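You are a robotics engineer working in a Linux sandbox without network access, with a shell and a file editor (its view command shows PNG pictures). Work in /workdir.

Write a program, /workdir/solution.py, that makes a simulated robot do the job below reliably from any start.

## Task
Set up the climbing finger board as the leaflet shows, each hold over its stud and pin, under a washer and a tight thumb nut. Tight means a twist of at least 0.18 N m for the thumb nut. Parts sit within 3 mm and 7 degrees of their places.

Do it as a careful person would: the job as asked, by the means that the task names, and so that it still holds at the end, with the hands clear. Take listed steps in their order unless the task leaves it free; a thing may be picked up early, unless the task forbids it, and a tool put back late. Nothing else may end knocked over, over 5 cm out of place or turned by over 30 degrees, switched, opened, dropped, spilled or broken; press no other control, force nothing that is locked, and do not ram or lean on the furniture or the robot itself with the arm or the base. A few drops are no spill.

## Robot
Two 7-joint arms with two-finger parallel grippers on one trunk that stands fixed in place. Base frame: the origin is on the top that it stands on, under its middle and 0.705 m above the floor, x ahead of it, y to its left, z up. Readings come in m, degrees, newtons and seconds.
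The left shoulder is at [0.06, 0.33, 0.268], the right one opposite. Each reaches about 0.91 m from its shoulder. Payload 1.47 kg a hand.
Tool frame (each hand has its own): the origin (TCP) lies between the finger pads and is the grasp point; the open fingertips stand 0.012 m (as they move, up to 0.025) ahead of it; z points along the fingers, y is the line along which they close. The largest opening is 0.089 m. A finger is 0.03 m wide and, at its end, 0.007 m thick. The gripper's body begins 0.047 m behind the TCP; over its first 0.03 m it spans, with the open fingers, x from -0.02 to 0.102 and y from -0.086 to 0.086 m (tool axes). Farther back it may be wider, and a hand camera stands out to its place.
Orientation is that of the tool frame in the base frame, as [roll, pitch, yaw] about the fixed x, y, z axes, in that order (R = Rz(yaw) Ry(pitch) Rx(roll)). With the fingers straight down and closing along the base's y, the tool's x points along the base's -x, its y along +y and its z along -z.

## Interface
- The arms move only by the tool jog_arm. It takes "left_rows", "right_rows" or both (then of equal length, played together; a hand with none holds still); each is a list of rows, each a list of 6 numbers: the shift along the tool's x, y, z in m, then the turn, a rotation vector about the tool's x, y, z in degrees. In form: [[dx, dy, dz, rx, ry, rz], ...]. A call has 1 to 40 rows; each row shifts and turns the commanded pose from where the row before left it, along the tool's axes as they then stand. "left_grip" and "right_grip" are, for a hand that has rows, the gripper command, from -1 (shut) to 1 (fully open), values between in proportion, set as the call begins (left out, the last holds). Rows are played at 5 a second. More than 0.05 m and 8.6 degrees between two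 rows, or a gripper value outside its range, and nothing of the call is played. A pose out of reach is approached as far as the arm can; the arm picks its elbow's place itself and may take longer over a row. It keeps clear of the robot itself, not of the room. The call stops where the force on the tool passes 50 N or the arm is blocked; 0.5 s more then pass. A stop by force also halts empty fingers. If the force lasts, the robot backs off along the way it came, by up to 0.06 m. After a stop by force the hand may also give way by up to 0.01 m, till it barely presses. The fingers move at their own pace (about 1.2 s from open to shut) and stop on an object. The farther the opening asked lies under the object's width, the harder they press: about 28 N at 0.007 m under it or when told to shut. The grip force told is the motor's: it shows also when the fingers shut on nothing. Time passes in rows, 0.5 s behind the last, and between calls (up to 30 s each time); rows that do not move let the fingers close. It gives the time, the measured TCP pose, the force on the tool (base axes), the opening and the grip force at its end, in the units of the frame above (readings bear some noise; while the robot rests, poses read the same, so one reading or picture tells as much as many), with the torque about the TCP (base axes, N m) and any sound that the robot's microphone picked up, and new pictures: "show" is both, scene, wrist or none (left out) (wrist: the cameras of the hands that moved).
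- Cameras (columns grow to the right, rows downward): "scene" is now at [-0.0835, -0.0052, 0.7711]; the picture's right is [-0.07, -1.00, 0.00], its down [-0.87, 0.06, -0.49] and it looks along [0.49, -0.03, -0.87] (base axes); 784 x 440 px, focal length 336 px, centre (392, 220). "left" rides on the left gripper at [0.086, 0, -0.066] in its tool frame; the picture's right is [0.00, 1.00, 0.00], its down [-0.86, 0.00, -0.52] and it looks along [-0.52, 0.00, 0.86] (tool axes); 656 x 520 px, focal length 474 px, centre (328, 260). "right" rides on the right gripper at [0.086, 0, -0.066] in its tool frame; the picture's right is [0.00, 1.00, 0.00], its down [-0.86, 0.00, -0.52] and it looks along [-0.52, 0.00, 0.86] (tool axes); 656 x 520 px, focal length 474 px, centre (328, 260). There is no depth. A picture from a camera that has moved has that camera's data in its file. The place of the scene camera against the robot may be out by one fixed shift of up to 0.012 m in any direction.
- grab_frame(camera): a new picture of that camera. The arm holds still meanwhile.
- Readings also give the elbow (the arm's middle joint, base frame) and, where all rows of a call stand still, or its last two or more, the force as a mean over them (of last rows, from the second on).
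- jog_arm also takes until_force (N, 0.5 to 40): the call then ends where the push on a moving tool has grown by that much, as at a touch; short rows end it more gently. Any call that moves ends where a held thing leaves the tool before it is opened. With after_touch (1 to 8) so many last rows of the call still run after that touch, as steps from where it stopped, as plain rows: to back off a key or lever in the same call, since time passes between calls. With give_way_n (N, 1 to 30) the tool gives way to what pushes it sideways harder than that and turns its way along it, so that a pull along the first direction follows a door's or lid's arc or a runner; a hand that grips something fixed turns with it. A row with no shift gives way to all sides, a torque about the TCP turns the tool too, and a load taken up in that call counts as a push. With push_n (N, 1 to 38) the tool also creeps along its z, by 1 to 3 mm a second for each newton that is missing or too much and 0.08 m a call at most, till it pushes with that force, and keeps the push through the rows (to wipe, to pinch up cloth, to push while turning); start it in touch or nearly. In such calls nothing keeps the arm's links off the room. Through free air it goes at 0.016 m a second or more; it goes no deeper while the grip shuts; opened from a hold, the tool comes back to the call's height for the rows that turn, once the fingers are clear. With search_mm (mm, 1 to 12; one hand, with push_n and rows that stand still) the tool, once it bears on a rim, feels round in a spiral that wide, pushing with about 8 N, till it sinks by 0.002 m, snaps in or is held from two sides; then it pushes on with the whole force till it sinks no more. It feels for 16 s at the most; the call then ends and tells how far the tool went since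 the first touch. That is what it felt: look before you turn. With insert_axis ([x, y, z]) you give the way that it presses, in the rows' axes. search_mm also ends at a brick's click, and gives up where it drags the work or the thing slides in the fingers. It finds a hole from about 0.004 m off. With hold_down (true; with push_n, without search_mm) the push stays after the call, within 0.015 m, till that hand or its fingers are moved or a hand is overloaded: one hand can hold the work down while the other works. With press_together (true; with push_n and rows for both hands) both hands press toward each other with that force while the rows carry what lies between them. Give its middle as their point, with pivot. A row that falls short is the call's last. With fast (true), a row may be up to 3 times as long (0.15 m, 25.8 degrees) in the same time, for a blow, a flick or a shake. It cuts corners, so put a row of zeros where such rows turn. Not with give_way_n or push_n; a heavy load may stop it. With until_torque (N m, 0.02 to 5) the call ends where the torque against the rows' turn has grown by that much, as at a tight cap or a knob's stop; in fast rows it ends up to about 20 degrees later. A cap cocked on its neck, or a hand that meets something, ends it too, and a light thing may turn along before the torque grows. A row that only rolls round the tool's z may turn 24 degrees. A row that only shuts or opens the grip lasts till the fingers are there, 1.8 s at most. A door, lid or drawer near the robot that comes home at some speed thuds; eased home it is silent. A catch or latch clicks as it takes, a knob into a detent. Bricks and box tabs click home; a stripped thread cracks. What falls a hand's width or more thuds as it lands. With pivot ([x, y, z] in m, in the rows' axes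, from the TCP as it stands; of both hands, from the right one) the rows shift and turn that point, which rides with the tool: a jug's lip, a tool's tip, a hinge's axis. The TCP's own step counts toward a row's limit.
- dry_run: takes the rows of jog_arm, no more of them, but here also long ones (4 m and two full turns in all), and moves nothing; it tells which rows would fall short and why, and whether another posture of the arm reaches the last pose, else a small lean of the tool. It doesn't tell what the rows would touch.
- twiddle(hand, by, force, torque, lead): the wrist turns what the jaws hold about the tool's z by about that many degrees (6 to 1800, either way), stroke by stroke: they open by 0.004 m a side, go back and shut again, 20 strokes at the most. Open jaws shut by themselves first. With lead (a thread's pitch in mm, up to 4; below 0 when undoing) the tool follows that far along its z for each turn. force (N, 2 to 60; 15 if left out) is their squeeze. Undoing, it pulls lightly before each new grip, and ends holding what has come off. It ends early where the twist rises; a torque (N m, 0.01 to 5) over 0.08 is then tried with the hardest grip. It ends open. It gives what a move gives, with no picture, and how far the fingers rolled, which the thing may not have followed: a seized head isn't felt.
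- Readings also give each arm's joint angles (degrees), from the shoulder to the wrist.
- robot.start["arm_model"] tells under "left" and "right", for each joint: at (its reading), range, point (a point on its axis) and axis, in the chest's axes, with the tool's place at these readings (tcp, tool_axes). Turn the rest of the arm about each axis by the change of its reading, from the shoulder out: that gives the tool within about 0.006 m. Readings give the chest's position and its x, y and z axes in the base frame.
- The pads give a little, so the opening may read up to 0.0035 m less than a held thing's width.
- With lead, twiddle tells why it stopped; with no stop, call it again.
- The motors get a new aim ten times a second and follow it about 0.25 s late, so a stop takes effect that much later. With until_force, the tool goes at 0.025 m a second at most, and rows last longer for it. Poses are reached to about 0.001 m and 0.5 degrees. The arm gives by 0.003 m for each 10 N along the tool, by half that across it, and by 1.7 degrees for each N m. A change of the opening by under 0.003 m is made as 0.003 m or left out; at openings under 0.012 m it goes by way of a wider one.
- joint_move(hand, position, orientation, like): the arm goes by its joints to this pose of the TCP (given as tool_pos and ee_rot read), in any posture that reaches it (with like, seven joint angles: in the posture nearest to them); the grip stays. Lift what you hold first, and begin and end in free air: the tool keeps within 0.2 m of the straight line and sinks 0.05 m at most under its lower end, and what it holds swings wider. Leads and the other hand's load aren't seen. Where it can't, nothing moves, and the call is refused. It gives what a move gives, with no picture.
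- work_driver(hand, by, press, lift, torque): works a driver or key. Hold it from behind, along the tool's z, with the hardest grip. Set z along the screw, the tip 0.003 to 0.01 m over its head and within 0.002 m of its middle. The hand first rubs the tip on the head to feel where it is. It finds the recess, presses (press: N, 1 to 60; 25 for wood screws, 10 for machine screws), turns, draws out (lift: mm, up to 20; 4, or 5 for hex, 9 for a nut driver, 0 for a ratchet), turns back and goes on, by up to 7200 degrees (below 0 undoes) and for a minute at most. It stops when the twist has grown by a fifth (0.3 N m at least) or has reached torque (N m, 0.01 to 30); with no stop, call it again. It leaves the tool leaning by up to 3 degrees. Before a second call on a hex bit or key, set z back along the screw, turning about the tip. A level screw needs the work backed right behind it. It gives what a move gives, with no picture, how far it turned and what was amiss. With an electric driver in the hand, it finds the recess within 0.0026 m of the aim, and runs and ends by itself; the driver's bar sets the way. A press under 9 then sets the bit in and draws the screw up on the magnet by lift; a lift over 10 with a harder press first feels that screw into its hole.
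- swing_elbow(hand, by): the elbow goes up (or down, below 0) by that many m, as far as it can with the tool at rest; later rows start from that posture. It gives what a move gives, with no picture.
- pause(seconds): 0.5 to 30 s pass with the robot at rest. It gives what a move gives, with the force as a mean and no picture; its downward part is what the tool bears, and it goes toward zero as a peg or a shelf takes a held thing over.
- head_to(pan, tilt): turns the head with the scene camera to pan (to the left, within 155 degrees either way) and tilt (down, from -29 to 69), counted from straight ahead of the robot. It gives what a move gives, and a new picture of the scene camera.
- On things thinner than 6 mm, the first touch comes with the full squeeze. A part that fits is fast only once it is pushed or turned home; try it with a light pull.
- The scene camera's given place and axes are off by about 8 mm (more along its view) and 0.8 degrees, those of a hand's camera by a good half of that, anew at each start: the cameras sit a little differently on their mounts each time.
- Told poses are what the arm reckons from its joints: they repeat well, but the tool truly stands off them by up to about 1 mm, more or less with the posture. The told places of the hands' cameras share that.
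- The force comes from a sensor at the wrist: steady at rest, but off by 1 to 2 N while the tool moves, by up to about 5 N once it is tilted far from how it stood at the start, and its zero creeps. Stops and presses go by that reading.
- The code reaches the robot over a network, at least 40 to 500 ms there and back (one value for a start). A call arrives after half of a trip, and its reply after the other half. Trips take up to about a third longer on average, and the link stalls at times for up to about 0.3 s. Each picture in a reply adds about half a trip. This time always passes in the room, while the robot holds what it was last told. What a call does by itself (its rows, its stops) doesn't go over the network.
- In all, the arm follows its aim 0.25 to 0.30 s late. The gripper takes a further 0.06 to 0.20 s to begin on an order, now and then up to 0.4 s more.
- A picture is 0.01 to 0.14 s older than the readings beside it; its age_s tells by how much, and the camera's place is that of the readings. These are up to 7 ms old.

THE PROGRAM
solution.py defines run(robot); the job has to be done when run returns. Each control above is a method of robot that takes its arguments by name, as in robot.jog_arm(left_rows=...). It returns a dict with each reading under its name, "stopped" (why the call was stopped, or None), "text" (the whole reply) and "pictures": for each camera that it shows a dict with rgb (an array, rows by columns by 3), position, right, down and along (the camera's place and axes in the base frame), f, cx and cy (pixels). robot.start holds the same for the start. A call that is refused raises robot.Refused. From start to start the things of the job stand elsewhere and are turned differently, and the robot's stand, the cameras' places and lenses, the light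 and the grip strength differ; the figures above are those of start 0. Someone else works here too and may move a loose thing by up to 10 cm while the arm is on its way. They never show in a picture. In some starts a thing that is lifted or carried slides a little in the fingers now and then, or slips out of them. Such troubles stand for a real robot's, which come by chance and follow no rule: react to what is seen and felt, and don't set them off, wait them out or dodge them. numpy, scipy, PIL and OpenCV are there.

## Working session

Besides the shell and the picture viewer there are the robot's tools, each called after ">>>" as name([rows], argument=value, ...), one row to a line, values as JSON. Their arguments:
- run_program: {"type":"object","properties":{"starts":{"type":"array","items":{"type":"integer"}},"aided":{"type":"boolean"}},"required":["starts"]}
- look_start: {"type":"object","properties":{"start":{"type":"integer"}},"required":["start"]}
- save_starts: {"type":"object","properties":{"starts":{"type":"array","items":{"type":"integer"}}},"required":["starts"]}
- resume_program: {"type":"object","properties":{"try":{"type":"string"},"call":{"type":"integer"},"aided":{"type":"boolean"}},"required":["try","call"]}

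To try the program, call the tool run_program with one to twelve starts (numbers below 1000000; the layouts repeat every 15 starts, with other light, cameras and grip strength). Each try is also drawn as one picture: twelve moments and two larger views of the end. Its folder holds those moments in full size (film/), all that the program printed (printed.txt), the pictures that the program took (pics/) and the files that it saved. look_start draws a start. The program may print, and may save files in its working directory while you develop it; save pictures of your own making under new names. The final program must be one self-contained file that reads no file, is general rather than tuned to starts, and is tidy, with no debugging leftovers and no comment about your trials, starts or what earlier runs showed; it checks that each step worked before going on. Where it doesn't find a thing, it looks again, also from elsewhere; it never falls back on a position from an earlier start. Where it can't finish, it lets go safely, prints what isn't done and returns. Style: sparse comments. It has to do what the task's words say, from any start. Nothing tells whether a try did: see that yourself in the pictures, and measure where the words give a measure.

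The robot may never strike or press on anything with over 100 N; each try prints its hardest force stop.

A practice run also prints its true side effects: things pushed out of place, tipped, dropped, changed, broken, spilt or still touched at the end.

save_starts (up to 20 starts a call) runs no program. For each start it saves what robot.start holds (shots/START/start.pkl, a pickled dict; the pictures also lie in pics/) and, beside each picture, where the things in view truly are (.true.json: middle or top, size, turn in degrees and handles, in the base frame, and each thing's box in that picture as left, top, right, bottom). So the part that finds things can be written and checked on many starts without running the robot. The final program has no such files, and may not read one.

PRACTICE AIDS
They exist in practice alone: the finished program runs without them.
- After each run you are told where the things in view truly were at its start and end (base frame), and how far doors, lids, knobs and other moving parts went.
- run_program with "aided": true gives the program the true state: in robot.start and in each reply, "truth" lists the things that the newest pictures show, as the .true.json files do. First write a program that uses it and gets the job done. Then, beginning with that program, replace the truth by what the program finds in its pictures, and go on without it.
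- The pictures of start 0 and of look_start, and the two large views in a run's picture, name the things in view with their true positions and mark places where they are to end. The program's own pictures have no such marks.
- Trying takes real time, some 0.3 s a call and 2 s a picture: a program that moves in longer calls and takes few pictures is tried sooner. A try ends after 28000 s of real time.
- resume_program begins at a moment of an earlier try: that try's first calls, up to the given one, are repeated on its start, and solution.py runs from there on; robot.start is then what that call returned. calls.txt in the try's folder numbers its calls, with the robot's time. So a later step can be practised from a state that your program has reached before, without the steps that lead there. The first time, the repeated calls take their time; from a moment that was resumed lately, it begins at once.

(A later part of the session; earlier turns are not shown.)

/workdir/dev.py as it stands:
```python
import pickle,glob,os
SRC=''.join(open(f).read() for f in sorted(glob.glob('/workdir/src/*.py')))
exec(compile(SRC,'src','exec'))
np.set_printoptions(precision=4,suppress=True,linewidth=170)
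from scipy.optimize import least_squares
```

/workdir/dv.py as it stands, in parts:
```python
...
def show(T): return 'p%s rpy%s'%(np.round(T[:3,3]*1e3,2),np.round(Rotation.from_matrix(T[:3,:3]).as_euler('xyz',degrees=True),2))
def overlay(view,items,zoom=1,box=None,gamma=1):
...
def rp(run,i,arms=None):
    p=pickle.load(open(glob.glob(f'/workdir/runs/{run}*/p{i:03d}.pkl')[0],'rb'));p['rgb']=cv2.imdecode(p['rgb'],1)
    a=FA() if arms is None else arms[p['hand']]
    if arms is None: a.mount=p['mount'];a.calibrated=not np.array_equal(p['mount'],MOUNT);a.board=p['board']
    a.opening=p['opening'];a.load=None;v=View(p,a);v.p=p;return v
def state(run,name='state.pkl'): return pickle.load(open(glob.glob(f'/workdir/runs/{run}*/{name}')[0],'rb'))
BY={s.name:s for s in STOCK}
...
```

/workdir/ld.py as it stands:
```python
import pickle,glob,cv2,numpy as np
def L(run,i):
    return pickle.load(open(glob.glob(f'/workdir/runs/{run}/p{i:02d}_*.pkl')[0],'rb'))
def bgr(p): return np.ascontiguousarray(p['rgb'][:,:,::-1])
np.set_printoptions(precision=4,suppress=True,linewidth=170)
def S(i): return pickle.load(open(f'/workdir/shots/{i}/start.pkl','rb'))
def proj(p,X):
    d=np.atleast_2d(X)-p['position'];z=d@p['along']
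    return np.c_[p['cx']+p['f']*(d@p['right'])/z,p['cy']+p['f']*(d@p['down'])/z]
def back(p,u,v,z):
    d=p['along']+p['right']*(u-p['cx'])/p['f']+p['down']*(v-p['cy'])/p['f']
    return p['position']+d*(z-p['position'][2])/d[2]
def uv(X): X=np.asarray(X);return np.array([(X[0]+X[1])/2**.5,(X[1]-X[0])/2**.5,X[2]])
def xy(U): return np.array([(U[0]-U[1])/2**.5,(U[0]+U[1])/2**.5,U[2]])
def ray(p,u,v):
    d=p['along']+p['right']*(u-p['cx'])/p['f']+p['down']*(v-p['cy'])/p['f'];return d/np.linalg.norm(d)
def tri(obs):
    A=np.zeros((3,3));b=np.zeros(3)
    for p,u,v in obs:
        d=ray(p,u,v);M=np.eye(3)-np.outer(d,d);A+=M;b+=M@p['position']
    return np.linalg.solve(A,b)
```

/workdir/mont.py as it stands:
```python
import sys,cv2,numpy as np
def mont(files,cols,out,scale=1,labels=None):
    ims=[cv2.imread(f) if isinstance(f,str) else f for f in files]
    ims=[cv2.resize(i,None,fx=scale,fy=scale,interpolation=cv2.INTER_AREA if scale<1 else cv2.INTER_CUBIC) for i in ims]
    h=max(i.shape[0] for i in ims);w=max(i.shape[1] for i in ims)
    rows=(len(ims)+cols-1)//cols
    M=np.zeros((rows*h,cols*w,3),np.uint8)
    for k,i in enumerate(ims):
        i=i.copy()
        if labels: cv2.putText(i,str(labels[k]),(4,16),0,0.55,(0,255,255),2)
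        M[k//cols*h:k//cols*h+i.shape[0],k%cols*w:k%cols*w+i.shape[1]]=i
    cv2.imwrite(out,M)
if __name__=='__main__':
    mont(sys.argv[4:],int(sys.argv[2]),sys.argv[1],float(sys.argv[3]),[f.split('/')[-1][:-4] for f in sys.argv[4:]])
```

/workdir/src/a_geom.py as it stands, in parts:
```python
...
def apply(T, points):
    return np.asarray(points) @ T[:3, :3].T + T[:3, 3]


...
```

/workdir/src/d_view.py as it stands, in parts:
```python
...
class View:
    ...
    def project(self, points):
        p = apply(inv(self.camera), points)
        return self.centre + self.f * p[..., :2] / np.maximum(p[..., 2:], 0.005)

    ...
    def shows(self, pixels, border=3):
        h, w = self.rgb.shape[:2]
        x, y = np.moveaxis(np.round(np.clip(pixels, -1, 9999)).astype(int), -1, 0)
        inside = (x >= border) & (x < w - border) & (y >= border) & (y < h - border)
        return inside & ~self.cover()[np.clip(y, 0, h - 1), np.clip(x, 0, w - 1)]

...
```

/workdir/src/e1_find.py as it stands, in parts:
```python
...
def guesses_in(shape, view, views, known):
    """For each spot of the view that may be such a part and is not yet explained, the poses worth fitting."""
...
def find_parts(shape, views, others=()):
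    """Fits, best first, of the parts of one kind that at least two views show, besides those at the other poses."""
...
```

>>> run_program(starts=[0,5,8,9,10,11,12,13,14])

```text
start 0: the program ran to its end; ended at 105 s after 59 calls; force stops 0; side effects: none; picture: runs/013_start0/film.png
truly, at the start (base frame, m): red climbing hold middle [0.221, -0.08, 0.02], turned 178.0 degrees; thick washer middle [0.683, 0.148, 0.018], turned 45.0 degrees; blue climbing hold middle [0.184, -0.289, 0.02], turned 22.0 degrees; thick washer middle [0.724, 0.19, 0.018], turned 45.0 degrees; yellow climbing hold middle [0.138, -0.207, 0.02], turned 46.0 degrees; thick washer middle [0.765, 0.231, 0.018], turned 45.0 degrees; green climbing hold middle [0.275, -0.221, 0.02], turned -40.0 degrees; thick washer middle [0.806, 0.272, 0.018], turned 45.0 degrees; dark finger rung middle [0.096, -0.132, 0.019], turned 45.0 degrees; pale finger rung middle [0.062, -0.091, 0.016], turned 46.0 degrees; climbing peg middle [0.562, 0.38, 0.044], turned -5.0 degrees; climbing peg middle [0.438, 0.293, 0.013], turned -47.0 degrees; climbing peg middle [0.588, 0.21, 0.044], turned 156.0 degrees; thumb nut middle [0.626, 0.443, 0.017], turned -30.0 degrees; thumb nut middle [0.581, 0.479, 0.01], turned -57.0 degrees; thumb nut middle [0.859, 0.284, 0.011], turned -118.0 degrees
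truly, at the end (base frame, m): red climbing hold middle [0.221, -0.08, 0.02], turned 178.0 degrees; thick washer middle [0.683, 0.148, 0.018], turned 45.0 degrees; blue climbing hold middle [0.184, -0.289, 0.02], turned 22.0 degrees; thick washer middle [0.724, 0.19, 0.018], turned 45.0 degrees; yellow climbing hold middle [0.138, -0.207, 0.02], turned 46.0 degrees; thick washer middle [0.765, 0.231, 0.018], turned 45.0 degrees; green climbing hold middle [0.275, -0.221, 0.02], turned -40.0 degrees; dark finger rung middle [0.096, -0.132, 0.019], turned 45.0 degrees; pale finger rung middle [0.062, -0.091, 0.016], turned 46.0 degrees; climbing peg middle [0.562, 0.38, 0.044], turned -5.0 degrees; climbing peg middle [0.438, 0.293, 0.013], turned -47.0 degrees; climbing peg middle [0.588, 0.21, 0.044], turned 156.0 degrees; thumb nut middle [0.626, 0.443, 0.017], turned -30.0 degrees; thumb nut middle [0.581, 0.479, 0.01], turned -57.0 degrees; thumb nut middle [0.859, 0.284, 0.011], turned -118.0 degrees; thumb nut middle [0.647, 0.227, 0.017], turned -175.0 degrees
Counter({'hold': 4, 'washer': 4, 'nut': 4, 'peg': 3, 'rung': 2}) 3 23 26 32

start 5: the program ran to its end; ended at 138 s after 60 calls; force stops 0; side effects: none; picture: runs/013_start5/film.png
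truly, at the start (base frame, m): red climbing hold middle [0.243, -0.082, 0.02], turned 136.0 degrees; thick washer middle [0.683, 0.148, 0.018], turned 45.0 degrees; blue climbing hold middle [0.185, -0.277, 0.02], turned -38.0 degrees; thick washer middle [0.724, 0.19, 0.018], turned 45.0 degrees; yellow climbing hold middle [0.166, -0.187, 0.02], turned 45.0 degrees; thick washer middle [0.765, 0.231, 0.018], turned 45.0 degrees; green climbing hold middle [0.313, -0.28, 0.02], turned 105.0 degrees; dark finger rung middle [0.175, -0.069, 0.019], turned 45.0 degrees; pale finger rung middle [0.072, -0.116, 0.016], turned -126.0 degrees; climbing peg middle [0.71, 0.413, 0.044], turned -41.0 degrees; climbing peg middle [0.556, 0.357, 0.044], turned 27.0 degrees; climbing peg middle [0.635, 0.441, 0.044], turned 4.0 degrees; thumb nut middle [0.666, 0.331, 0.017], turned -85.0 degrees; thumb nut middle [0.632, 0.365, 0.017], turned 39.0 degrees; thumb nut middle [0.782, 0.361, 0.01], turned -132.0 degrees; thumb nut middle [0.878, 0.268, 0.008], turned -150.0 degrees
truly, at the end (base frame, m): red climbing hold middle [0.243, -0.082, 0.02], turned 136.0 degrees; thick washer middle [0.683, 0.148, 0.018], turned 45.0 degrees; blue climbing hold middle [0.185, -0.277, 0.02], turned -38.0 degrees; thick washer middle [0.724, 0.19, 0.018], turned 45.0 degrees; yellow climbing hold middle [0.166, -0.187, 0.02], turned 45.0 degrees; thick washer middle [0.765, 0.231, 0.018], turned 45.0 degrees; green climbing hold middle [0.313, -0.28, 0.02], turned 105.0 degrees; thick washer middle [0.806, 0.272, 0.018], turned 45.0 degrees; dark finger rung middle [0.175, -0.069, 0.019], turned 45.0 degrees; pale finger rung middle [0.072, -0.116, 0.016], turned -126.0 degrees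; climbing peg middle [0.71, 0.413, 0.044], turned -41.0 degrees; climbing peg middle [0.556, 0.357, 0.044], turned 27.0 degrees; climbing peg middle [0.635, 0.441, 0.044], turned 4.0 degrees; thumb nut middle [0.666, 0.331, 0.017], turned -85.0 degrees; thumb nut middle [0.632, 0.365, 0.017], turned 39.0 degrees; thumb nut middle [0.782, 0.361, 0.01], turned -132.0 degrees
Counter({'washer': 4, 'nut': 4, 'hold': 3, 'peg': 3, 'rung': 2}) 3 23 26 42

start 8: the program ran to its end; ended at 128 s after 59 calls; force stops 0; side effects: none; picture: runs/013_start8/film.png
truly, at the start (base frame, m): red climbing hold middle [0.253, -0.106, 0.02], turned 53.0 degrees; thick washer middle [0.683, 0.148, 0.018], turned 45.0 degrees; blue climbing hold middle [0.228, -0.236, 0.02], turned -56.0 degrees; thick washer middle [0.724, 0.19, 0.018], turned 45.0 degrees; yellow climbing hold middle [0.166, -0.187, 0.02], turned 45.0 degrees; thick washer middle [0.765, 0.231, 0.018], turned 45.0 degrees; green climbing hold middle [0.377, -0.212, 0.02], turned -150.0 degrees; thick washer middle [0.806, 0.272, 0.018], turned 45.0 degrees; pale finger rung middle [0.081, -0.136, 0.016], turned 171.0 degrees; climbing peg middle [0.753, 0.432, 0.012], turned -44.0 degrees; climbing peg middle [0.652, 0.335, 0.044], turned 17.0 degrees; climbing peg middle [0.599, 0.155, 0.034], turned -60.0 degrees; thumb nut middle [0.615, 0.492, 0.017], turned -116.0 degrees; thumb nut middle [0.71, 0.097, 0.01], turned -33.0 degrees; thumb nut middle [0.625, 0.291, 0.017], turned -75.0 degrees; thumb nut middle [0.581, 0.444, 0.017], turned 7.0 degrees
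truly, at the end (base frame, m): red climbing hold middle [0.253, -0.106, 0.02], turned 53.0 degrees; thick washer middle [0.683, 0.148, 0.018], turned 45.0 degrees; blue climbing hold middle [0.228, -0.236, 0.02], turned -56.0 degrees; thick washer middle [0.724, 0.19, 0.018], turned 45.0 degrees; thick washer middle [0.765, 0.231, 0.018], turned 45.0 degrees; green climbing hold middle [0.377, -0.212, 0.02], turned -150.0 degrees; thick washer middle [0.806, 0.272, 0.018], turned 45.0 degrees; dark finger rung middle [0.175, -0.069, 0.019], turned 45.0 degrees; climbing peg middle [0.753, 0.432, 0.012], turned -44.0 degrees; climbing peg middle [0.652, 0.335, 0.044], turned 17.0 degrees; climbing peg middle [0.599, 0.155, 0.034], turned -60.0 degrees; thumb nut middle [0.615, 0.492, 0.017], turned -116.0 degrees; thumb nut middle [0.71, 0.097, 0.01], turned -33.0 degrees; thumb nut middle [0.625, 0.291, 0.017], turned -75.0 degrees; thumb nut middle [0.581, 0.444, 0.017], turned 7.0 degrees; fixings board middle [0.656, 0.298, 0.012], turned 45.0 degrees
Counter({'hold': 4, 'washer': 4, 'nut': 4, 'peg': 3, 'rung': 2}) 3 23 26 43

start 9: the program ran to its end; ended at 113 s after 59 calls; force stops 0; side effects: none; picture: runs/013_start9/film.png
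truly, at the start (base frame, m): red climbing hold middle [0.231, -0.107, 0.02], turned -141.0 degrees; blue climbing hold middle [0.272, -0.298, 0.02], turned 118.0 degrees; yellow climbing hold middle [0.166, -0.187, 0.02], turned 45.0 degrees; green climbing hold middle [0.307, -0.194, 0.02], turned 62.0 degrees; dark finger rung middle [0.131, -0.136, 0.019], turned -136.0 degrees; pale finger rung middle [0.092, -0.071, 0.016], turned 45.0 degrees; climbing peg middle [0.568, 0.388, 0.044], turned -76.0 degrees; climbing peg middle [0.463, 0.284, 0.035], turned 0.0 degrees; climbing peg middle [0.632, 0.3, 0.044], turned -107.0 degrees; thumb nut middle [0.771, 0.367, 0.013], turned 119.0 degrees; thumb nut middle [0.516, 0.346, 0.017], turned 166.0 degrees; thumb nut middle [0.619, 0.436, 0.017], turned 57.0 degrees; thumb nut middle [0.704, 0.325, 0.017], turned 104.0 degrees; coffee dripper middle [0.616, 0.767, 0.159], turned -55.0 degrees; coffee carafe middle [0.618, 0.764, 0.058], turned -55.0 degrees; finger board leaflet middle [0.239, 0.27, 0.133], turned 45.0 degrees
truly, at the end (base frame, m): red climbing hold middle [0.231, -0.107, 0.02], turned -141.0 degrees; thick washer middle [0.683, 0.148, 0.018], turned 45.0 degrees; blue climbing hold middle [0.272, -0.298, 0.02], turned 118.0 degrees; thick washer middle [0.724, 0.19, 0.018], turned 45.0 degrees; yellow climbing hold middle [0.166, -0.187, 0.02], turned 45.0 degrees; thick washer middle [0.765, 0.231, 0.018], turned 45.0 degrees; green climbing hold middle [0.307, -0.194, 0.02], turned 62.0 degrees; thick washer middle [0.806, 0.272, 0.018], turned 45.0 degrees; dark finger rung middle [0.131, -0.136, 0.019], turned -136.0 degrees; pale finger rung middle [0.092, -0.071, 0.016], turned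 45.0 degrees; climbing peg middle [0.568, 0.388, 0.044], turned -76.0 degrees; climbing peg middle [0.463, 0.284, 0.035], turned 0.0 degrees; climbing peg middle [0.632, 0.3, 0.044], turned -107.0 degrees; thumb nut middle [0.771, 0.367, 0.013], turned 119.0 degrees; thumb nut middle [0.516, 0.346, 0.017], turned 166.0 degrees; thumb nut middle [0.619, 0.436, 0.017], turned 57.0 degrees
Counter({'hold': 4, 'washer': 4, 'nut': 4, 'peg': 3, 'rung': 2}) 3 23 26 41

start 10: the program ran to its end; ended at 139 s after 63 calls; force stops 0; side effects: none; picture: runs/013_start10/film.png
truly, at the start (base frame, m): red climbing hold middle [0.231, -0.04, 0.02], turned -55.0 degrees; thick washer middle [0.694, 0.14, 0.018], turned 45.0 degrees; blue climbing hold middle [0.035, -0.171, 0.017], turned 149.0 degrees; thick washer middle [0.735, 0.182, 0.018], turned 45.0 degrees; yellow climbing hold middle [0.166, -0.187, 0.02], turned 45.0 degrees; thick washer middle [0.776, 0.223, 0.018], turned 45.0 degrees; green climbing hold middle [0.373, -0.2, 0.02], turned -152.0 degrees; thick washer middle [0.817, 0.264, 0.018], turned 45.0 degrees; pale finger rung middle [0.182, -0.278, 0.016], turned -128.0 degrees; climbing peg middle [0.634, 0.387, 0.044], turned -85.0 degrees; climbing peg middle [0.573, 0.389, 0.044], turned 41.0 degrees; climbing peg middle [0.766, 0.355, 0.044], turned 144.0 degrees; thumb nut middle [0.637, 0.471, 0.017], turned 25.0 degrees; thumb nut middle [0.612, 0.257, 0.017], turned 153.0 degrees; thumb nut middle [0.502, 0.304, 0.017], turned 69.0 degrees; thumb nut middle [0.701, 0.287, 0.017], turned 12.0 degrees
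truly, at the end (base frame, m): red climbing hold middle [0.231, -0.04, 0.02], turned -55.0 degrees; thick washer middle [0.694, 0.14, 0.018], turned 45.0 degrees; thick washer middle [0.735, 0.182, 0.018], turned 45.0 degrees; yellow climbing hold middle [0.166, -0.187, 0.02], turned 45.0 degrees; thick washer middle [0.776, 0.223, 0.018], turned 45.0 degrees; green climbing hold middle [0.373, -0.2, 0.02], turned -152.0 degrees; dark finger rung middle [0.27, -0.249, 0.019], turned -30.0 degrees; pale finger rung middle [0.182, -0.278, 0.016], turned -128.0 degrees; climbing peg middle [0.634, 0.387, 0.044], turned -85.0 degrees; climbing peg middle [0.573, 0.389, 0.044], turned 41.0 degrees; climbing peg middle [0.766, 0.355, 0.044], turned 144.0 degrees; thumb nut middle [0.637, 0.471, 0.017], turned 25.0 degrees; thumb nut middle [0.612, 0.257, 0.017], turned 153.0 degrees; thumb nut middle [0.502, 0.304, 0.017], turned 69.0 degrees; thumb nut middle [0.701, 0.287, 0.017], turned 12.0 degrees; fixings board middle [0.667, 0.29, 0.012], turned 45.0 degrees
truly, parts that move: coffee mill drawer slides from 0 (shut) to 75 (open) mm: 0 at the start, 0 to 0 on the way, 0 at the end
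Counter({'hold': 4, 'washer': 4, 'nut': 4, 'peg': 3, 'rung': 2}) 3 23 26 49

start 11: the program ran to its end; ended at 112 s after 58 calls; force stops 0; side effects: none; picture: runs/013_start11/film.png
truly, at the start (base frame, m): red climbing hold middle [0.235, -0.106, 0.02], turned 103.0 degrees; thick washer middle [0.683, 0.148, 0.018], turned 45.0 degrees; blue climbing hold middle [0.268, -0.311, 0.02], turned 97.0 degrees; thick washer middle [0.724, 0.19, 0.018], turned 45.0 degrees; yellow climbing hold middle [0.166, -0.187, 0.02], turned 45.0 degrees; thick washer middle [0.765, 0.231, 0.018], turned 45.0 degrees; green climbing hold middle [0.357, -0.228, 0.02], turned 5.0 degrees; thick washer middle [0.806, 0.272, 0.018], turned 45.0 degrees; dark finger rung middle [0.126, -0.045, 0.019], turned 146.0 degrees; pale finger rung middle [0.074, -0.143, 0.016], turned -109.0 degrees; climbing peg middle [0.578, 0.455, 0.044], turned -28.0 degrees; climbing peg middle [0.632, 0.365, 0.044], turned -104.0 degrees; climbing peg middle [0.505, 0.281, 0.044], turned 4.0 degrees; thumb nut middle [0.682, 0.302, 0.017], turned 93.0 degrees; thumb nut middle [0.631, 0.156, 0.017], turned 128.0 degrees; thumb nut middle [0.711, 0.364, 0.017], turned -18.0 degrees
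truly, at the end (base frame, m): red climbing hold middle [0.235, -0.106, 0.02], turned 103.0 degrees; thick washer middle [0.683, 0.148, 0.018], turned 45.0 degrees; blue climbing hold middle [0.268, -0.311, 0.02], turned 97.0 degrees; thick washer middle [0.724, 0.19, 0.018], turned 45.0 degrees; yellow climbing hold middle [0.166, -0.187, 0.02], turned 45.0 degrees; thick washer middle [0.765, 0.231, 0.018], turned 45.0 degrees; green climbing hold middle [0.357, -0.228, 0.02], turned 5.0 degrees; thick washer middle [0.806, 0.272, 0.018], turned 45.0 degrees; dark finger rung middle [0.126, -0.045, 0.019], turned 146.0 degrees; pale finger rung middle [0.074, -0.143, 0.016], turned -109.0 degrees; climbing peg middle [0.578, 0.455, 0.044], turned -28.0 degrees; climbing peg middle [0.632, 0.365, 0.044], turned -104.0 degrees; climbing peg middle [0.505, 0.281, 0.044], turned 4.0 degrees; thumb nut middle [0.682, 0.302, 0.017], turned 93.0 degrees; thumb nut middle [0.631, 0.156, 0.017], turned 128.0 degrees; thumb nut middle [0.711, 0.364, 0.017], turned -18.0 degrees
Counter({'hold': 4, 'washer': 4, 'nut': 4, 'peg': 3, 'rung': 2}) 3 23 26 41

start 12: the program ran to its end; ended at 125 s after 59 calls; force stops 0; side effects: none; picture: runs/013_start12/film.png
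truly, at the start (base frame, m): red climbing hold middle [0.253, -0.106, 0.02], turned 53.0 degrees; blue climbing hold middle [0.427, -0.171, 0.017], turned -122.0 degrees; yellow climbing hold middle [0.166, -0.187, 0.02], turned 45.0 degrees; green climbing hold middle [0.336, -0.237, 0.02], turned -74.0 degrees; dark finger rung middle [0.085, -0.13, 0.019], turned 98.0 degrees; pale finger rung middle [0.223, -0.327, 0.016], turned 126.0 degrees; climbing peg middle [0.605, 0.483, 0.044], turned -110.0 degrees; climbing peg middle [0.636, 0.358, 0.044], turned -107.0 degrees; climbing peg middle [0.759, 0.308, 0.044], turned -107.0 degrees; thumb nut middle [0.61, 0.247, 0.017], turned 115.0 degrees; thumb nut middle [0.677, 0.284, 0.017], turned -152.0 degrees; thumb nut middle [0.741, 0.128, 0.01], turned -1.0 degrees; thumb nut middle [0.518, 0.267, 0.017], turned 42.0 degrees; coffee dripper middle [0.616, 0.767, 0.159], turned -55.0 degrees; coffee carafe middle [0.618, 0.764, 0.058], turned -55.0 degrees; coffee pad middle [0.654, 0.654, 0.018], turned 135.0 degrees
truly, at the end (base frame, m): red climbing hold middle [0.253, -0.106, 0.02], turned 53.0 degrees; thick washer middle [0.683, 0.148, 0.018], turned 45.0 degrees; blue climbing hold middle [0.427, -0.171, 0.017], turned -122.0 degrees; thick washer middle [0.724, 0.19, 0.018], turned 45.0 degrees; yellow climbing hold middle [0.166, -0.187, 0.02], turned 45.0 degrees; thick washer middle [0.765, 0.231, 0.018], turned 45.0 degrees; green climbing hold middle [0.336, -0.237, 0.02], turned -74.0 degrees; thick washer middle [0.806, 0.272, 0.018], turned 45.0 degrees; dark finger rung middle [0.085, -0.13, 0.019], turned 98.0 degrees; pale finger rung middle [0.223, -0.327, 0.016], turned 126.0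 degrees; climbing peg middle [0.605, 0.483, 0.044], turned -110.0 degrees; climbing peg middle [0.636, 0.358, 0.044], turned -107.0 degrees; climbing peg middle [0.759, 0.308, 0.044], turned -107.0 degrees; thumb nut middle [0.61, 0.247, 0.017], turned 115.0 degrees; thumb nut middle [0.677, 0.284, 0.017], turned -152.0 degrees; thumb nut middle [0.741, 0.128, 0.01], turned -1.0 degrees
Counter({'hold': 4, 'washer': 4, 'nut': 4, 'peg': 3, 'rung': 2}) 3 23 26 43

start 13: the program ran to its end; ended at 106 s after 59 calls; force stops 0; side effects: none; picture: runs/013_start13/film.png
truly, at the start (base frame, m): thick washer middle [0.683, 0.148, 0.018], turned 45.0 degrees; thick washer middle [0.724, 0.19, 0.018], turned 45.0 degrees; yellow climbing hold middle [0.166, -0.187, 0.02], turned 45.0 degrees; thick washer middle [0.765, 0.231, 0.018], turned 45.0 degrees; thick washer middle [0.806, 0.272, 0.018], turned 45.0 degrees; dark finger rung middle [0.175, -0.069, 0.019], turned 45.0 degrees; pale finger rung middle [0.092, -0.071, 0.016], turned 45.0 degrees; climbing peg middle [0.728, 0.11, 0.035], turned -104.0 degrees; climbing peg middle [0.615, 0.219, 0.044], turned 123.0 degrees; climbing peg middle [0.805, 0.38, 0.012], turned -44.0 degrees; thumb nut middle [0.505, 0.402, 0.01], turned -80.0 degrees; thumb nut middle [0.573, 0.257, 0.017], turned -89.0 degrees; thumb nut middle [0.703, 0.253, 0.017], turned 130.0 degrees; thumb nut middle [0.631, 0.489, 0.017], turned 175.0 degrees; finger board leaflet middle [0.239, 0.27, 0.133], turned 45.0 degrees; finger board middle [0.416, 0.093, 0.033], turned 45.0 degrees
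truly, at the end (base frame, m): red climbing hold middle [0.253, -0.106, 0.02], turned 53.0 degrees; thick washer middle [0.683, 0.148, 0.018], turned 45.0 degrees; blue climbing hold middle [0.3, -0.251, 0.02], turned -27.0 degrees; thick washer middle [0.724, 0.19, 0.018], turned 45.0 degrees; yellow climbing hold middle [0.166, -0.187, 0.02], turned 45.0 degrees; thick washer middle [0.765, 0.231, 0.018], turned 45.0 degrees; green climbing hold middle [0.405, -0.187, 0.02], turned 6.0 degrees; thick washer middle [0.806, 0.272, 0.018], turned 45.0 degrees; dark finger rung middle [0.175, -0.069, 0.019], turned 45.0 degrees; pale finger rung middle [0.092, -0.071, 0.016], turned 45.0 degrees; climbing peg middle [0.728, 0.11, 0.035], turned -104.0 degrees; climbing peg middle [0.615, 0.219, 0.044], turned 123.0 degrees; climbing peg middle [0.805, 0.38, 0.012], turned -44.0 degrees; thumb nut middle [0.505, 0.402, 0.01], turned -80.0 degrees; thumb nut middle [0.573, 0.257, 0.017], turned -89.0 degrees; thumb nut middle [0.703, 0.253, 0.017], turned 130.0 degrees
truly, parts that move: coffee mill crank turns from 0 (shut) to 360 (open) degrees: 0 at the start, 0 to 0 on the way, 0 at the end
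Counter({'washer': 4, 'nut': 4, 'hold': 3, 'rung': 2, 'peg': 2}) 3 23 26 43

start 14: the program ran to its end; ended at 115 s after 59 calls; force stops 0; side effects: none; picture: runs/013_start14/film.png
truly, at the start (base frame, m): red climbing hold middle [0.25, -0.065, 0.02], turned -23.0 degrees; thick washer middle [0.683, 0.148, 0.018], turned 45.0 degrees; blue climbing hold middle [0.274, -0.301, 0.02], turned 24.0 degrees; thick washer middle [0.724, 0.19, 0.018], turned 45.0 degrees; yellow climbing hold middle [0.166, -0.187, 0.02], turned 45.0 degrees; thick washer middle [0.765, 0.231, 0.018], turned 45.0 degrees; green climbing hold middle [0.356, -0.201, 0.02], turned -131.0 degrees; thick washer middle [0.806, 0.272, 0.018], turned 45.0 degrees; dark finger rung middle [0.077, -0.156, 0.019], turned -124.0 degrees; pale finger rung middle [0.092, -0.071, 0.016], turned 45.0 degrees; climbing peg middle [0.79, 0.16, 0.035], turned 56.0 degrees; climbing peg middle [0.795, 0.322, 0.044], turned 114.0 degrees; climbing peg middle [0.532, 0.252, 0.044], turned -47.0 degrees; thumb nut middle [0.728, 0.375, 0.017], turned -148.0 degrees; thumb nut middle [0.492, 0.314, 0.017], turned -26.0 degrees; thumb nut middle [0.538, 0.344, 0.017], turned 59.0 degrees
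truly, at the end (base frame, m): red climbing hold middle [0.25, -0.065, 0.02], turned -23.0 degrees; thick washer middle [0.683, 0.148, 0.018], turned 45.0 degrees; blue climbing hold middle [0.274, -0.301, 0.02], turned 24.0 degrees; thick washer middle [0.724, 0.19, 0.018], turned 45.0 degrees; yellow climbing hold middle [0.166, -0.187, 0.02], turned 45.0 degrees; thick washer middle [0.765, 0.231, 0.018], turned 45.0 degrees; green climbing hold middle [0.356, -0.201, 0.02], turned -131.0 degrees; dark finger rung middle [0.077, -0.156, 0.019], turned -124.0 degrees; pale finger rung middle [0.092, -0.071, 0.016], turned 45.0 degrees; climbing peg middle [0.79, 0.16, 0.035], turned 56.0 degrees; climbing peg middle [0.795, 0.322, 0.044], turned 114.0 degrees; climbing peg middle [0.532, 0.252, 0.044], turned -47.0 degrees; thumb nut middle [0.728, 0.375, 0.017], turned -148.0 degrees; thumb nut middle [0.492, 0.314, 0.017], turned -26.0 degrees; thumb nut middle [0.538, 0.344, 0.017], turned 59.0 degrees; thumb nut middle [0.649, 0.494, 0.01], turned -103.0 degrees
truly, parts that move: coffee mill crank turns from 0 (shut) to 360 (open) degrees: 0 at the start, 0 to 0 on the way, 0 at the end; coffee mill drawer slides from 0 (shut) to 75 (open) mm: 0 at the start, 0 to 0 on the way, 0 at the end
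Counter({'hold': 4, 'washer': 4, 'nut': 4, 'peg': 3, 'rung': 2}) 3 23 26 36
```

```bash
cd /workdir; cat runs/013_*/log.txt | head; cat > t.py <<'E'
from dv import *
ims=[]
for run,ids in(('013_start5',range(10,15)),('013_start13',range(10,15)),('013_start13',range(21,26))):
    it=[(BY[n],T) for n,T,_ in state(run)['parts']];print([n for n,_,_ in state(run)['parts'] if 'hold' in n])
    ims+=[overlay(rp(run,i),it) for i in ids]
mont(ims,5,'v/a.png',.5)
E
python t.py
```

```text
['red hold', 'blue hold', 'green hold']
['red hold', 'blue hold', 'green hold']
['red hold', 'blue hold', 'green hold']
```

View /workdir/v/a.png

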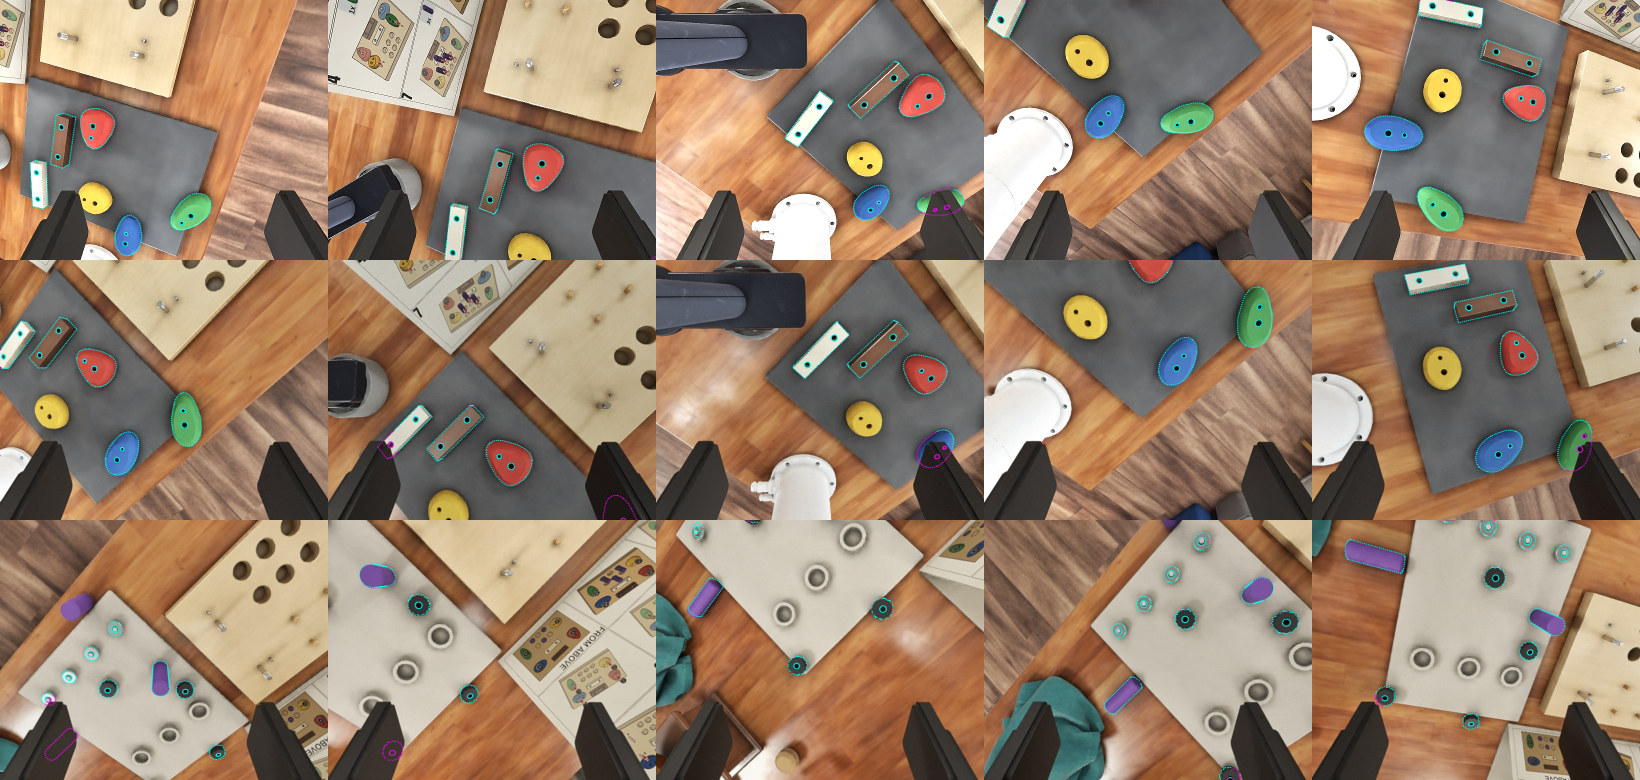

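```bash
cd /workdir; cat > t.py <<'E'
from dv import *
Y=HOLDS['yellow'];ims=[]
for run in ('013_start5','013_start13'):
  V=[rp(run,i) for i in range(10,15)];out=[]
  for v in V:
    for G in guesses_in(Y,v,V,[]):
        print('--')
        for T in G:
            sh=[w for w in V if w.shows(w.project(apply(T,Y.middle)))]
            f=fit(Y,T,sh,doubts=(10, 10, 6, 15, 15, 20), reaches=(12, 8, 5, 3, 2));f=fit(Y,f.pose,sh,reaches=(4,2.5,2))
            print(show(T),'->',show(f.pose),round(f.score,2),round(f.holes,2));out.append(f)
  print([ (show(f.pose),f.score,f.holes) for f in find_parts(Y,V)])
E
python t.py
```

```text
--
p[ 159.13 -180.91   22.  ] rpy[180.   0. -60.] -> p[ 159.8  -181.26   21.4 ] rpy[178.21  -5.98 -43.17] 0.65 0.16
p[ 167.04 -194.61   22.  ] rpy[-180.    0.  120.] -> p[ 171.26 -192.44   23.08] rpy[-178.65    6.12  135.35] 0.73 0.23
p[ 159.77 -188.21   22.  ] rpy[180.   0. -15.] -> p[ 159.77 -181.23   21.32] rpy[178.07  -6.37 -43.08] 0.66 0.16
p[ 156.24 -183.81    0.  ] rpy[  0.   0. -30.] -> p[ 160.75 -182.59    7.71] rpy[ -0.86  -8.73 -43.29] 0.73 0.31
p[ 163.09 -184.84    0.  ] rpy[  0.   0. -90.] -> p[ 160.74 -182.54    7.7 ] rpy[ -1.01  -8.54 -43.65] 0.73 0.32
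--
p[ 160.87 -182.65   22.  ] rpy[180.   0. -30.] -> p[ 159.83 -181.23   21.37] rpy[177.84  -6.03 -43.3 ] 0.65 0.15
p[ 171.67 -193.45   22.  ] rpy[-180.    0.  120.] -> p[ 171.28 -192.42   23.06] rpy[-178.52    6.13  135.43] 0.74 0.23
p[ 165.67 -178.96   22.  ] rpy[180.   0. -75.] -> p[ 160.06 -181.11   21.52] rpy[176.84  -5.28 -43.89] 0.65 0.14
p[ 165.67 -194.24   22.  ] rpy[180.   0.  75.] -> p[ 171.25 -192.47   23.08] rpy[-178.98    6.06  135.34] 0.73 0.23
p[ 175.35 -188.65   22.  ] rpy[180.   0. 165.] -> p[ 171.23 -192.48   23.11] rpy[-179.4     6.1   135.51] 0.73 0.23
--
p[ 171.95 -186.76    9.  ] rpy[  0.   0. 165.] -> p[ 171.68 -193.16    8.67] rpy[ -0.26  -0.12 135.14] 1.0 1.0
p[ 157.46 -180.76    9.  ] rpy[  0.   0. -30.] -> p[ 160.74 -182.6     7.72] rpy[ -0.71  -8.76 -43.14] 0.73 0.32
p[ 159.61 -185.73   22.  ] rpy[180.   0. -30.] -> p[ 159.83 -181.22   21.37] rpy[177.9   -6.08 -43.29] 0.65 0.16
p[ 170.41 -196.53   22.  ] rpy[-180.    0.  120.] -> p[ 171.27 -192.44   23.1 ] rpy[-178.7     6.12  135.42] 0.73 0.22
p[ 168.26 -191.56    9.  ] rpy[  0.   0. 120.] -> p[ 171.68 -193.16    8.68] rpy[ -0.25  -0.12 135.15] 1.0 0.99
--
p[ 171.71 -190.89   22.  ] rpy[180.   0. 150.] -> p[ 171.23 -192.48   23.1 ] rpy[-179.27    6.08  135.47] 0.73 0.23
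p[ 161.72 -180.54    9.  ] rpy[  0.   0. -45.] -> p[ 160.75 -182.57    7.7 ] rpy[ -0.8   -8.71 -43.42] 0.73 0.32
p[ 160.91 -180.08   22.  ] rpy[180.   0. -60.] -> p[ 159.8  -181.25   21.32] rpy[178.15  -6.13 -43.27] 0.65 0.15
p[ 174.15 -190.09    9.  ] rpy[  0.   0. 150.] -> p[ 171.68 -193.17    8.68] rpy[ -0.26  -0.11 135.14] 1.0 0.99
p[ 166.91 -194.57   22.  ] rpy[-180.    0.  105.] -> p[ 171.26 -192.43   23.07] rpy[-178.66    6.17  135.39] 0.73 0.23
--
p[ 159.97 -183.      9.  ] rpy[  0.   0. -45.] -> p[ 160.74 -182.58    7.69] rpy[ -0.96  -8.74 -43.44] 0.73 0.32
p[ 173.2  -190.63    9.  ] rpy[  0.   0. 165.] -> p[ 171.68 -193.16    8.67] rpy[ -0.26  -0.12 135.14] 1.0 0.99
p[ 171.65 -191.06   22.  ] rpy[180.   0. 150.] -> p[ 171.22 -192.5    23.1 ] rpy[-179.47    6.01  135.47] 0.73 0.24
p[ 160.85 -180.26   22.  ] rpy[180.   0. -60.] -> p[ 159.81 -181.24   21.38] rpy[177.84  -6.04 -43.12] 0.66 0.16
p[ 166.85 -194.75   22.  ] rpy[-180.    0.  105.] -> p[ 171.27 -192.43   23.09] rpy[-178.69    6.12  135.44] 0.73 0.23
[('p[ 160.75 -182.59    7.71] rpy[ -0.86  -8.73 -43.29]', np.float64(0.7285750958599384), np.float64(0.3137845345573149))]
--
p[ 169.96 -193.8    22.  ] rpy[180.   0. 135.] -> p[ 171.65 -192.92   24.95] rpy[-173.62    4.67  135.05] 0.73 0.22
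p[ 162.14 -183.01    9.  ] rpy[  0.   0. -45.] -> p[ 160.65 -183.44    9.51] rpy[ -2.14  -9.12 -44.28] 0.71 0.29
p[ 160.42 -181.36   22.  ] rpy[180.   0. -60.] -> p[ 160.44 -181.44   23.5 ] rpy[170.77  -4.08 -44.14] 0.63 0.07
p[ 164.37 -196.11   22.  ] rpy[180.   0.  90.] -> p[ 171.61 -192.88   25.07] rpy[-173.65    4.92  134.95] 0.73 0.23
p[ 156.74 -186.16   22.  ] rpy[180.   0. -15.] -> p[ 160.48 -181.45   23.54] rpy[170.99  -3.91 -44.41] 0.64 0.08
--
p[ 168.82 -193.29   22.  ] rpy[180.   0. 135.] -> p[ 171.63 -192.9    24.97] rpy[-173.67    4.8   135.08] 0.73 0.22
p[ 163.23 -195.61   22.  ] rpy[180.   0.  90.] -> p[ 171.62 -192.87   25.03] rpy[-173.55    5.03  135.08] 0.73 0.22
p[ 159.28 -180.85   22.  ] rpy[180.   0. -60.] -> p[ 160.51 -181.46   23.62] rpy[171.05  -3.7  -44.48] 0.63 0.07
p[ 155.59 -185.65   22.  ] rpy[180.   0. -15.] -> p[ 160.5  -181.44   23.6 ] rpy[171.    -3.91 -44.48] 0.63 0.08
p[ 165.28 -180.06   22.  ] rpy[ 180.    0. -105.] -> p[ 160.48 -181.46   23.49] rpy[171.1   -3.86 -44.56] 0.64 0.07
--
p[ 159.1  -181.52    9.  ] rpy[  0.   0. -45.] -> p[ 160.66 -183.47    9.47] rpy[ -2.26  -9.36 -44.34] 0.71 0.29
p[ 172.33 -189.16    9.  ] rpy[  0.   0. 165.] -> p[ 171.45 -193.91   10.5 ] rpy[ -0.03  -0.42 135.08] 1.0 0.99
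p[ 160.03 -188.16   22.  ] rpy[180.   0. -30.] -> p[ 160.44 -181.46   23.52] rpy[170.99  -4.03 -44.21] 0.63 0.07
p[ 168.64 -193.96    9.  ] rpy[  0.   0. 120.] -> p[ 171.45 -193.91   10.49] rpy[ -0.03  -0.39 135.07] 1.0 0.99
p[ 172.47 -192.71   22.  ] rpy[180.   0. 135.] -> p[ 171.61 -192.92   24.99] rpy[-173.89    4.79  135.03] 0.73 0.22
--
p[ 169.18 -193.53   22.  ] rpy[180.   0. 135.] -> p[ 171.62 -192.9    24.97] rpy[-173.75    4.8   135.16] 0.73 0.22
p[ 172.9  -191.12    9.  ] rpy[  0.   0. 150.] -> p[ 171.45 -193.92   10.5 ] rpy[ -0.01  -0.39 135.03] 1.0 0.99
p[ 160.46 -181.57    9.  ] rpy[  0.   0. -45.] -> p[ 160.65 -183.46    9.49] rpy[ -2.12  -9.21 -44.22] 0.71 0.29
p[ 163.59 -195.85   22.  ] rpy[180.   0.  90.] -> p[ 171.6  -192.88   25.08] rpy[-173.8     4.98  135.04] 0.73 0.22
p[ 159.63 -181.09   22.  ] rpy[180.   0. -60.] -> p[ 160.46 -181.45   23.5 ] rpy[170.88  -4.05 -44.21] 0.63 0.07
--
p[ 159.91 -182.83    9.  ] rpy[  0.   0. -45.] -> p[ 160.66 -183.44    9.52] rpy[ -2.04  -9.23 -44.17] 0.71 0.29
p[ 172.35 -192.37    9.  ] rpy[  0.   0. 150.] -> p[ 171.44 -193.91   10.5 ] rpy[ -0.01  -0.44 135.04] 1.0 0.99
p[ 167.55 -196.06    9.  ] rpy[  0.   0. 105.] -> p[ 171.45 -193.92   10.49] rpy[ -0.04  -0.39 135.06] 1.0 0.99
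p[ 168.7  -193.75   22.  ] rpy[-180.    0.  120.] -> p[ 171.63 -192.9    24.98] rpy[-173.66    4.83  135.13] 0.73 0.22
p[ 157.11 -184.86   22.  ] rpy[180.   0. -15.] -> p[ 160.46 -181.45   23.55] rpy[170.95  -3.93 -44.3 ] 0.63 0.07
[('p[ 160.65 -183.44    9.51] rpy[ -2.14  -9.12 -44.28]', np.float64(0.7108618969477661), np.float64(0.28720658704903357))]
```

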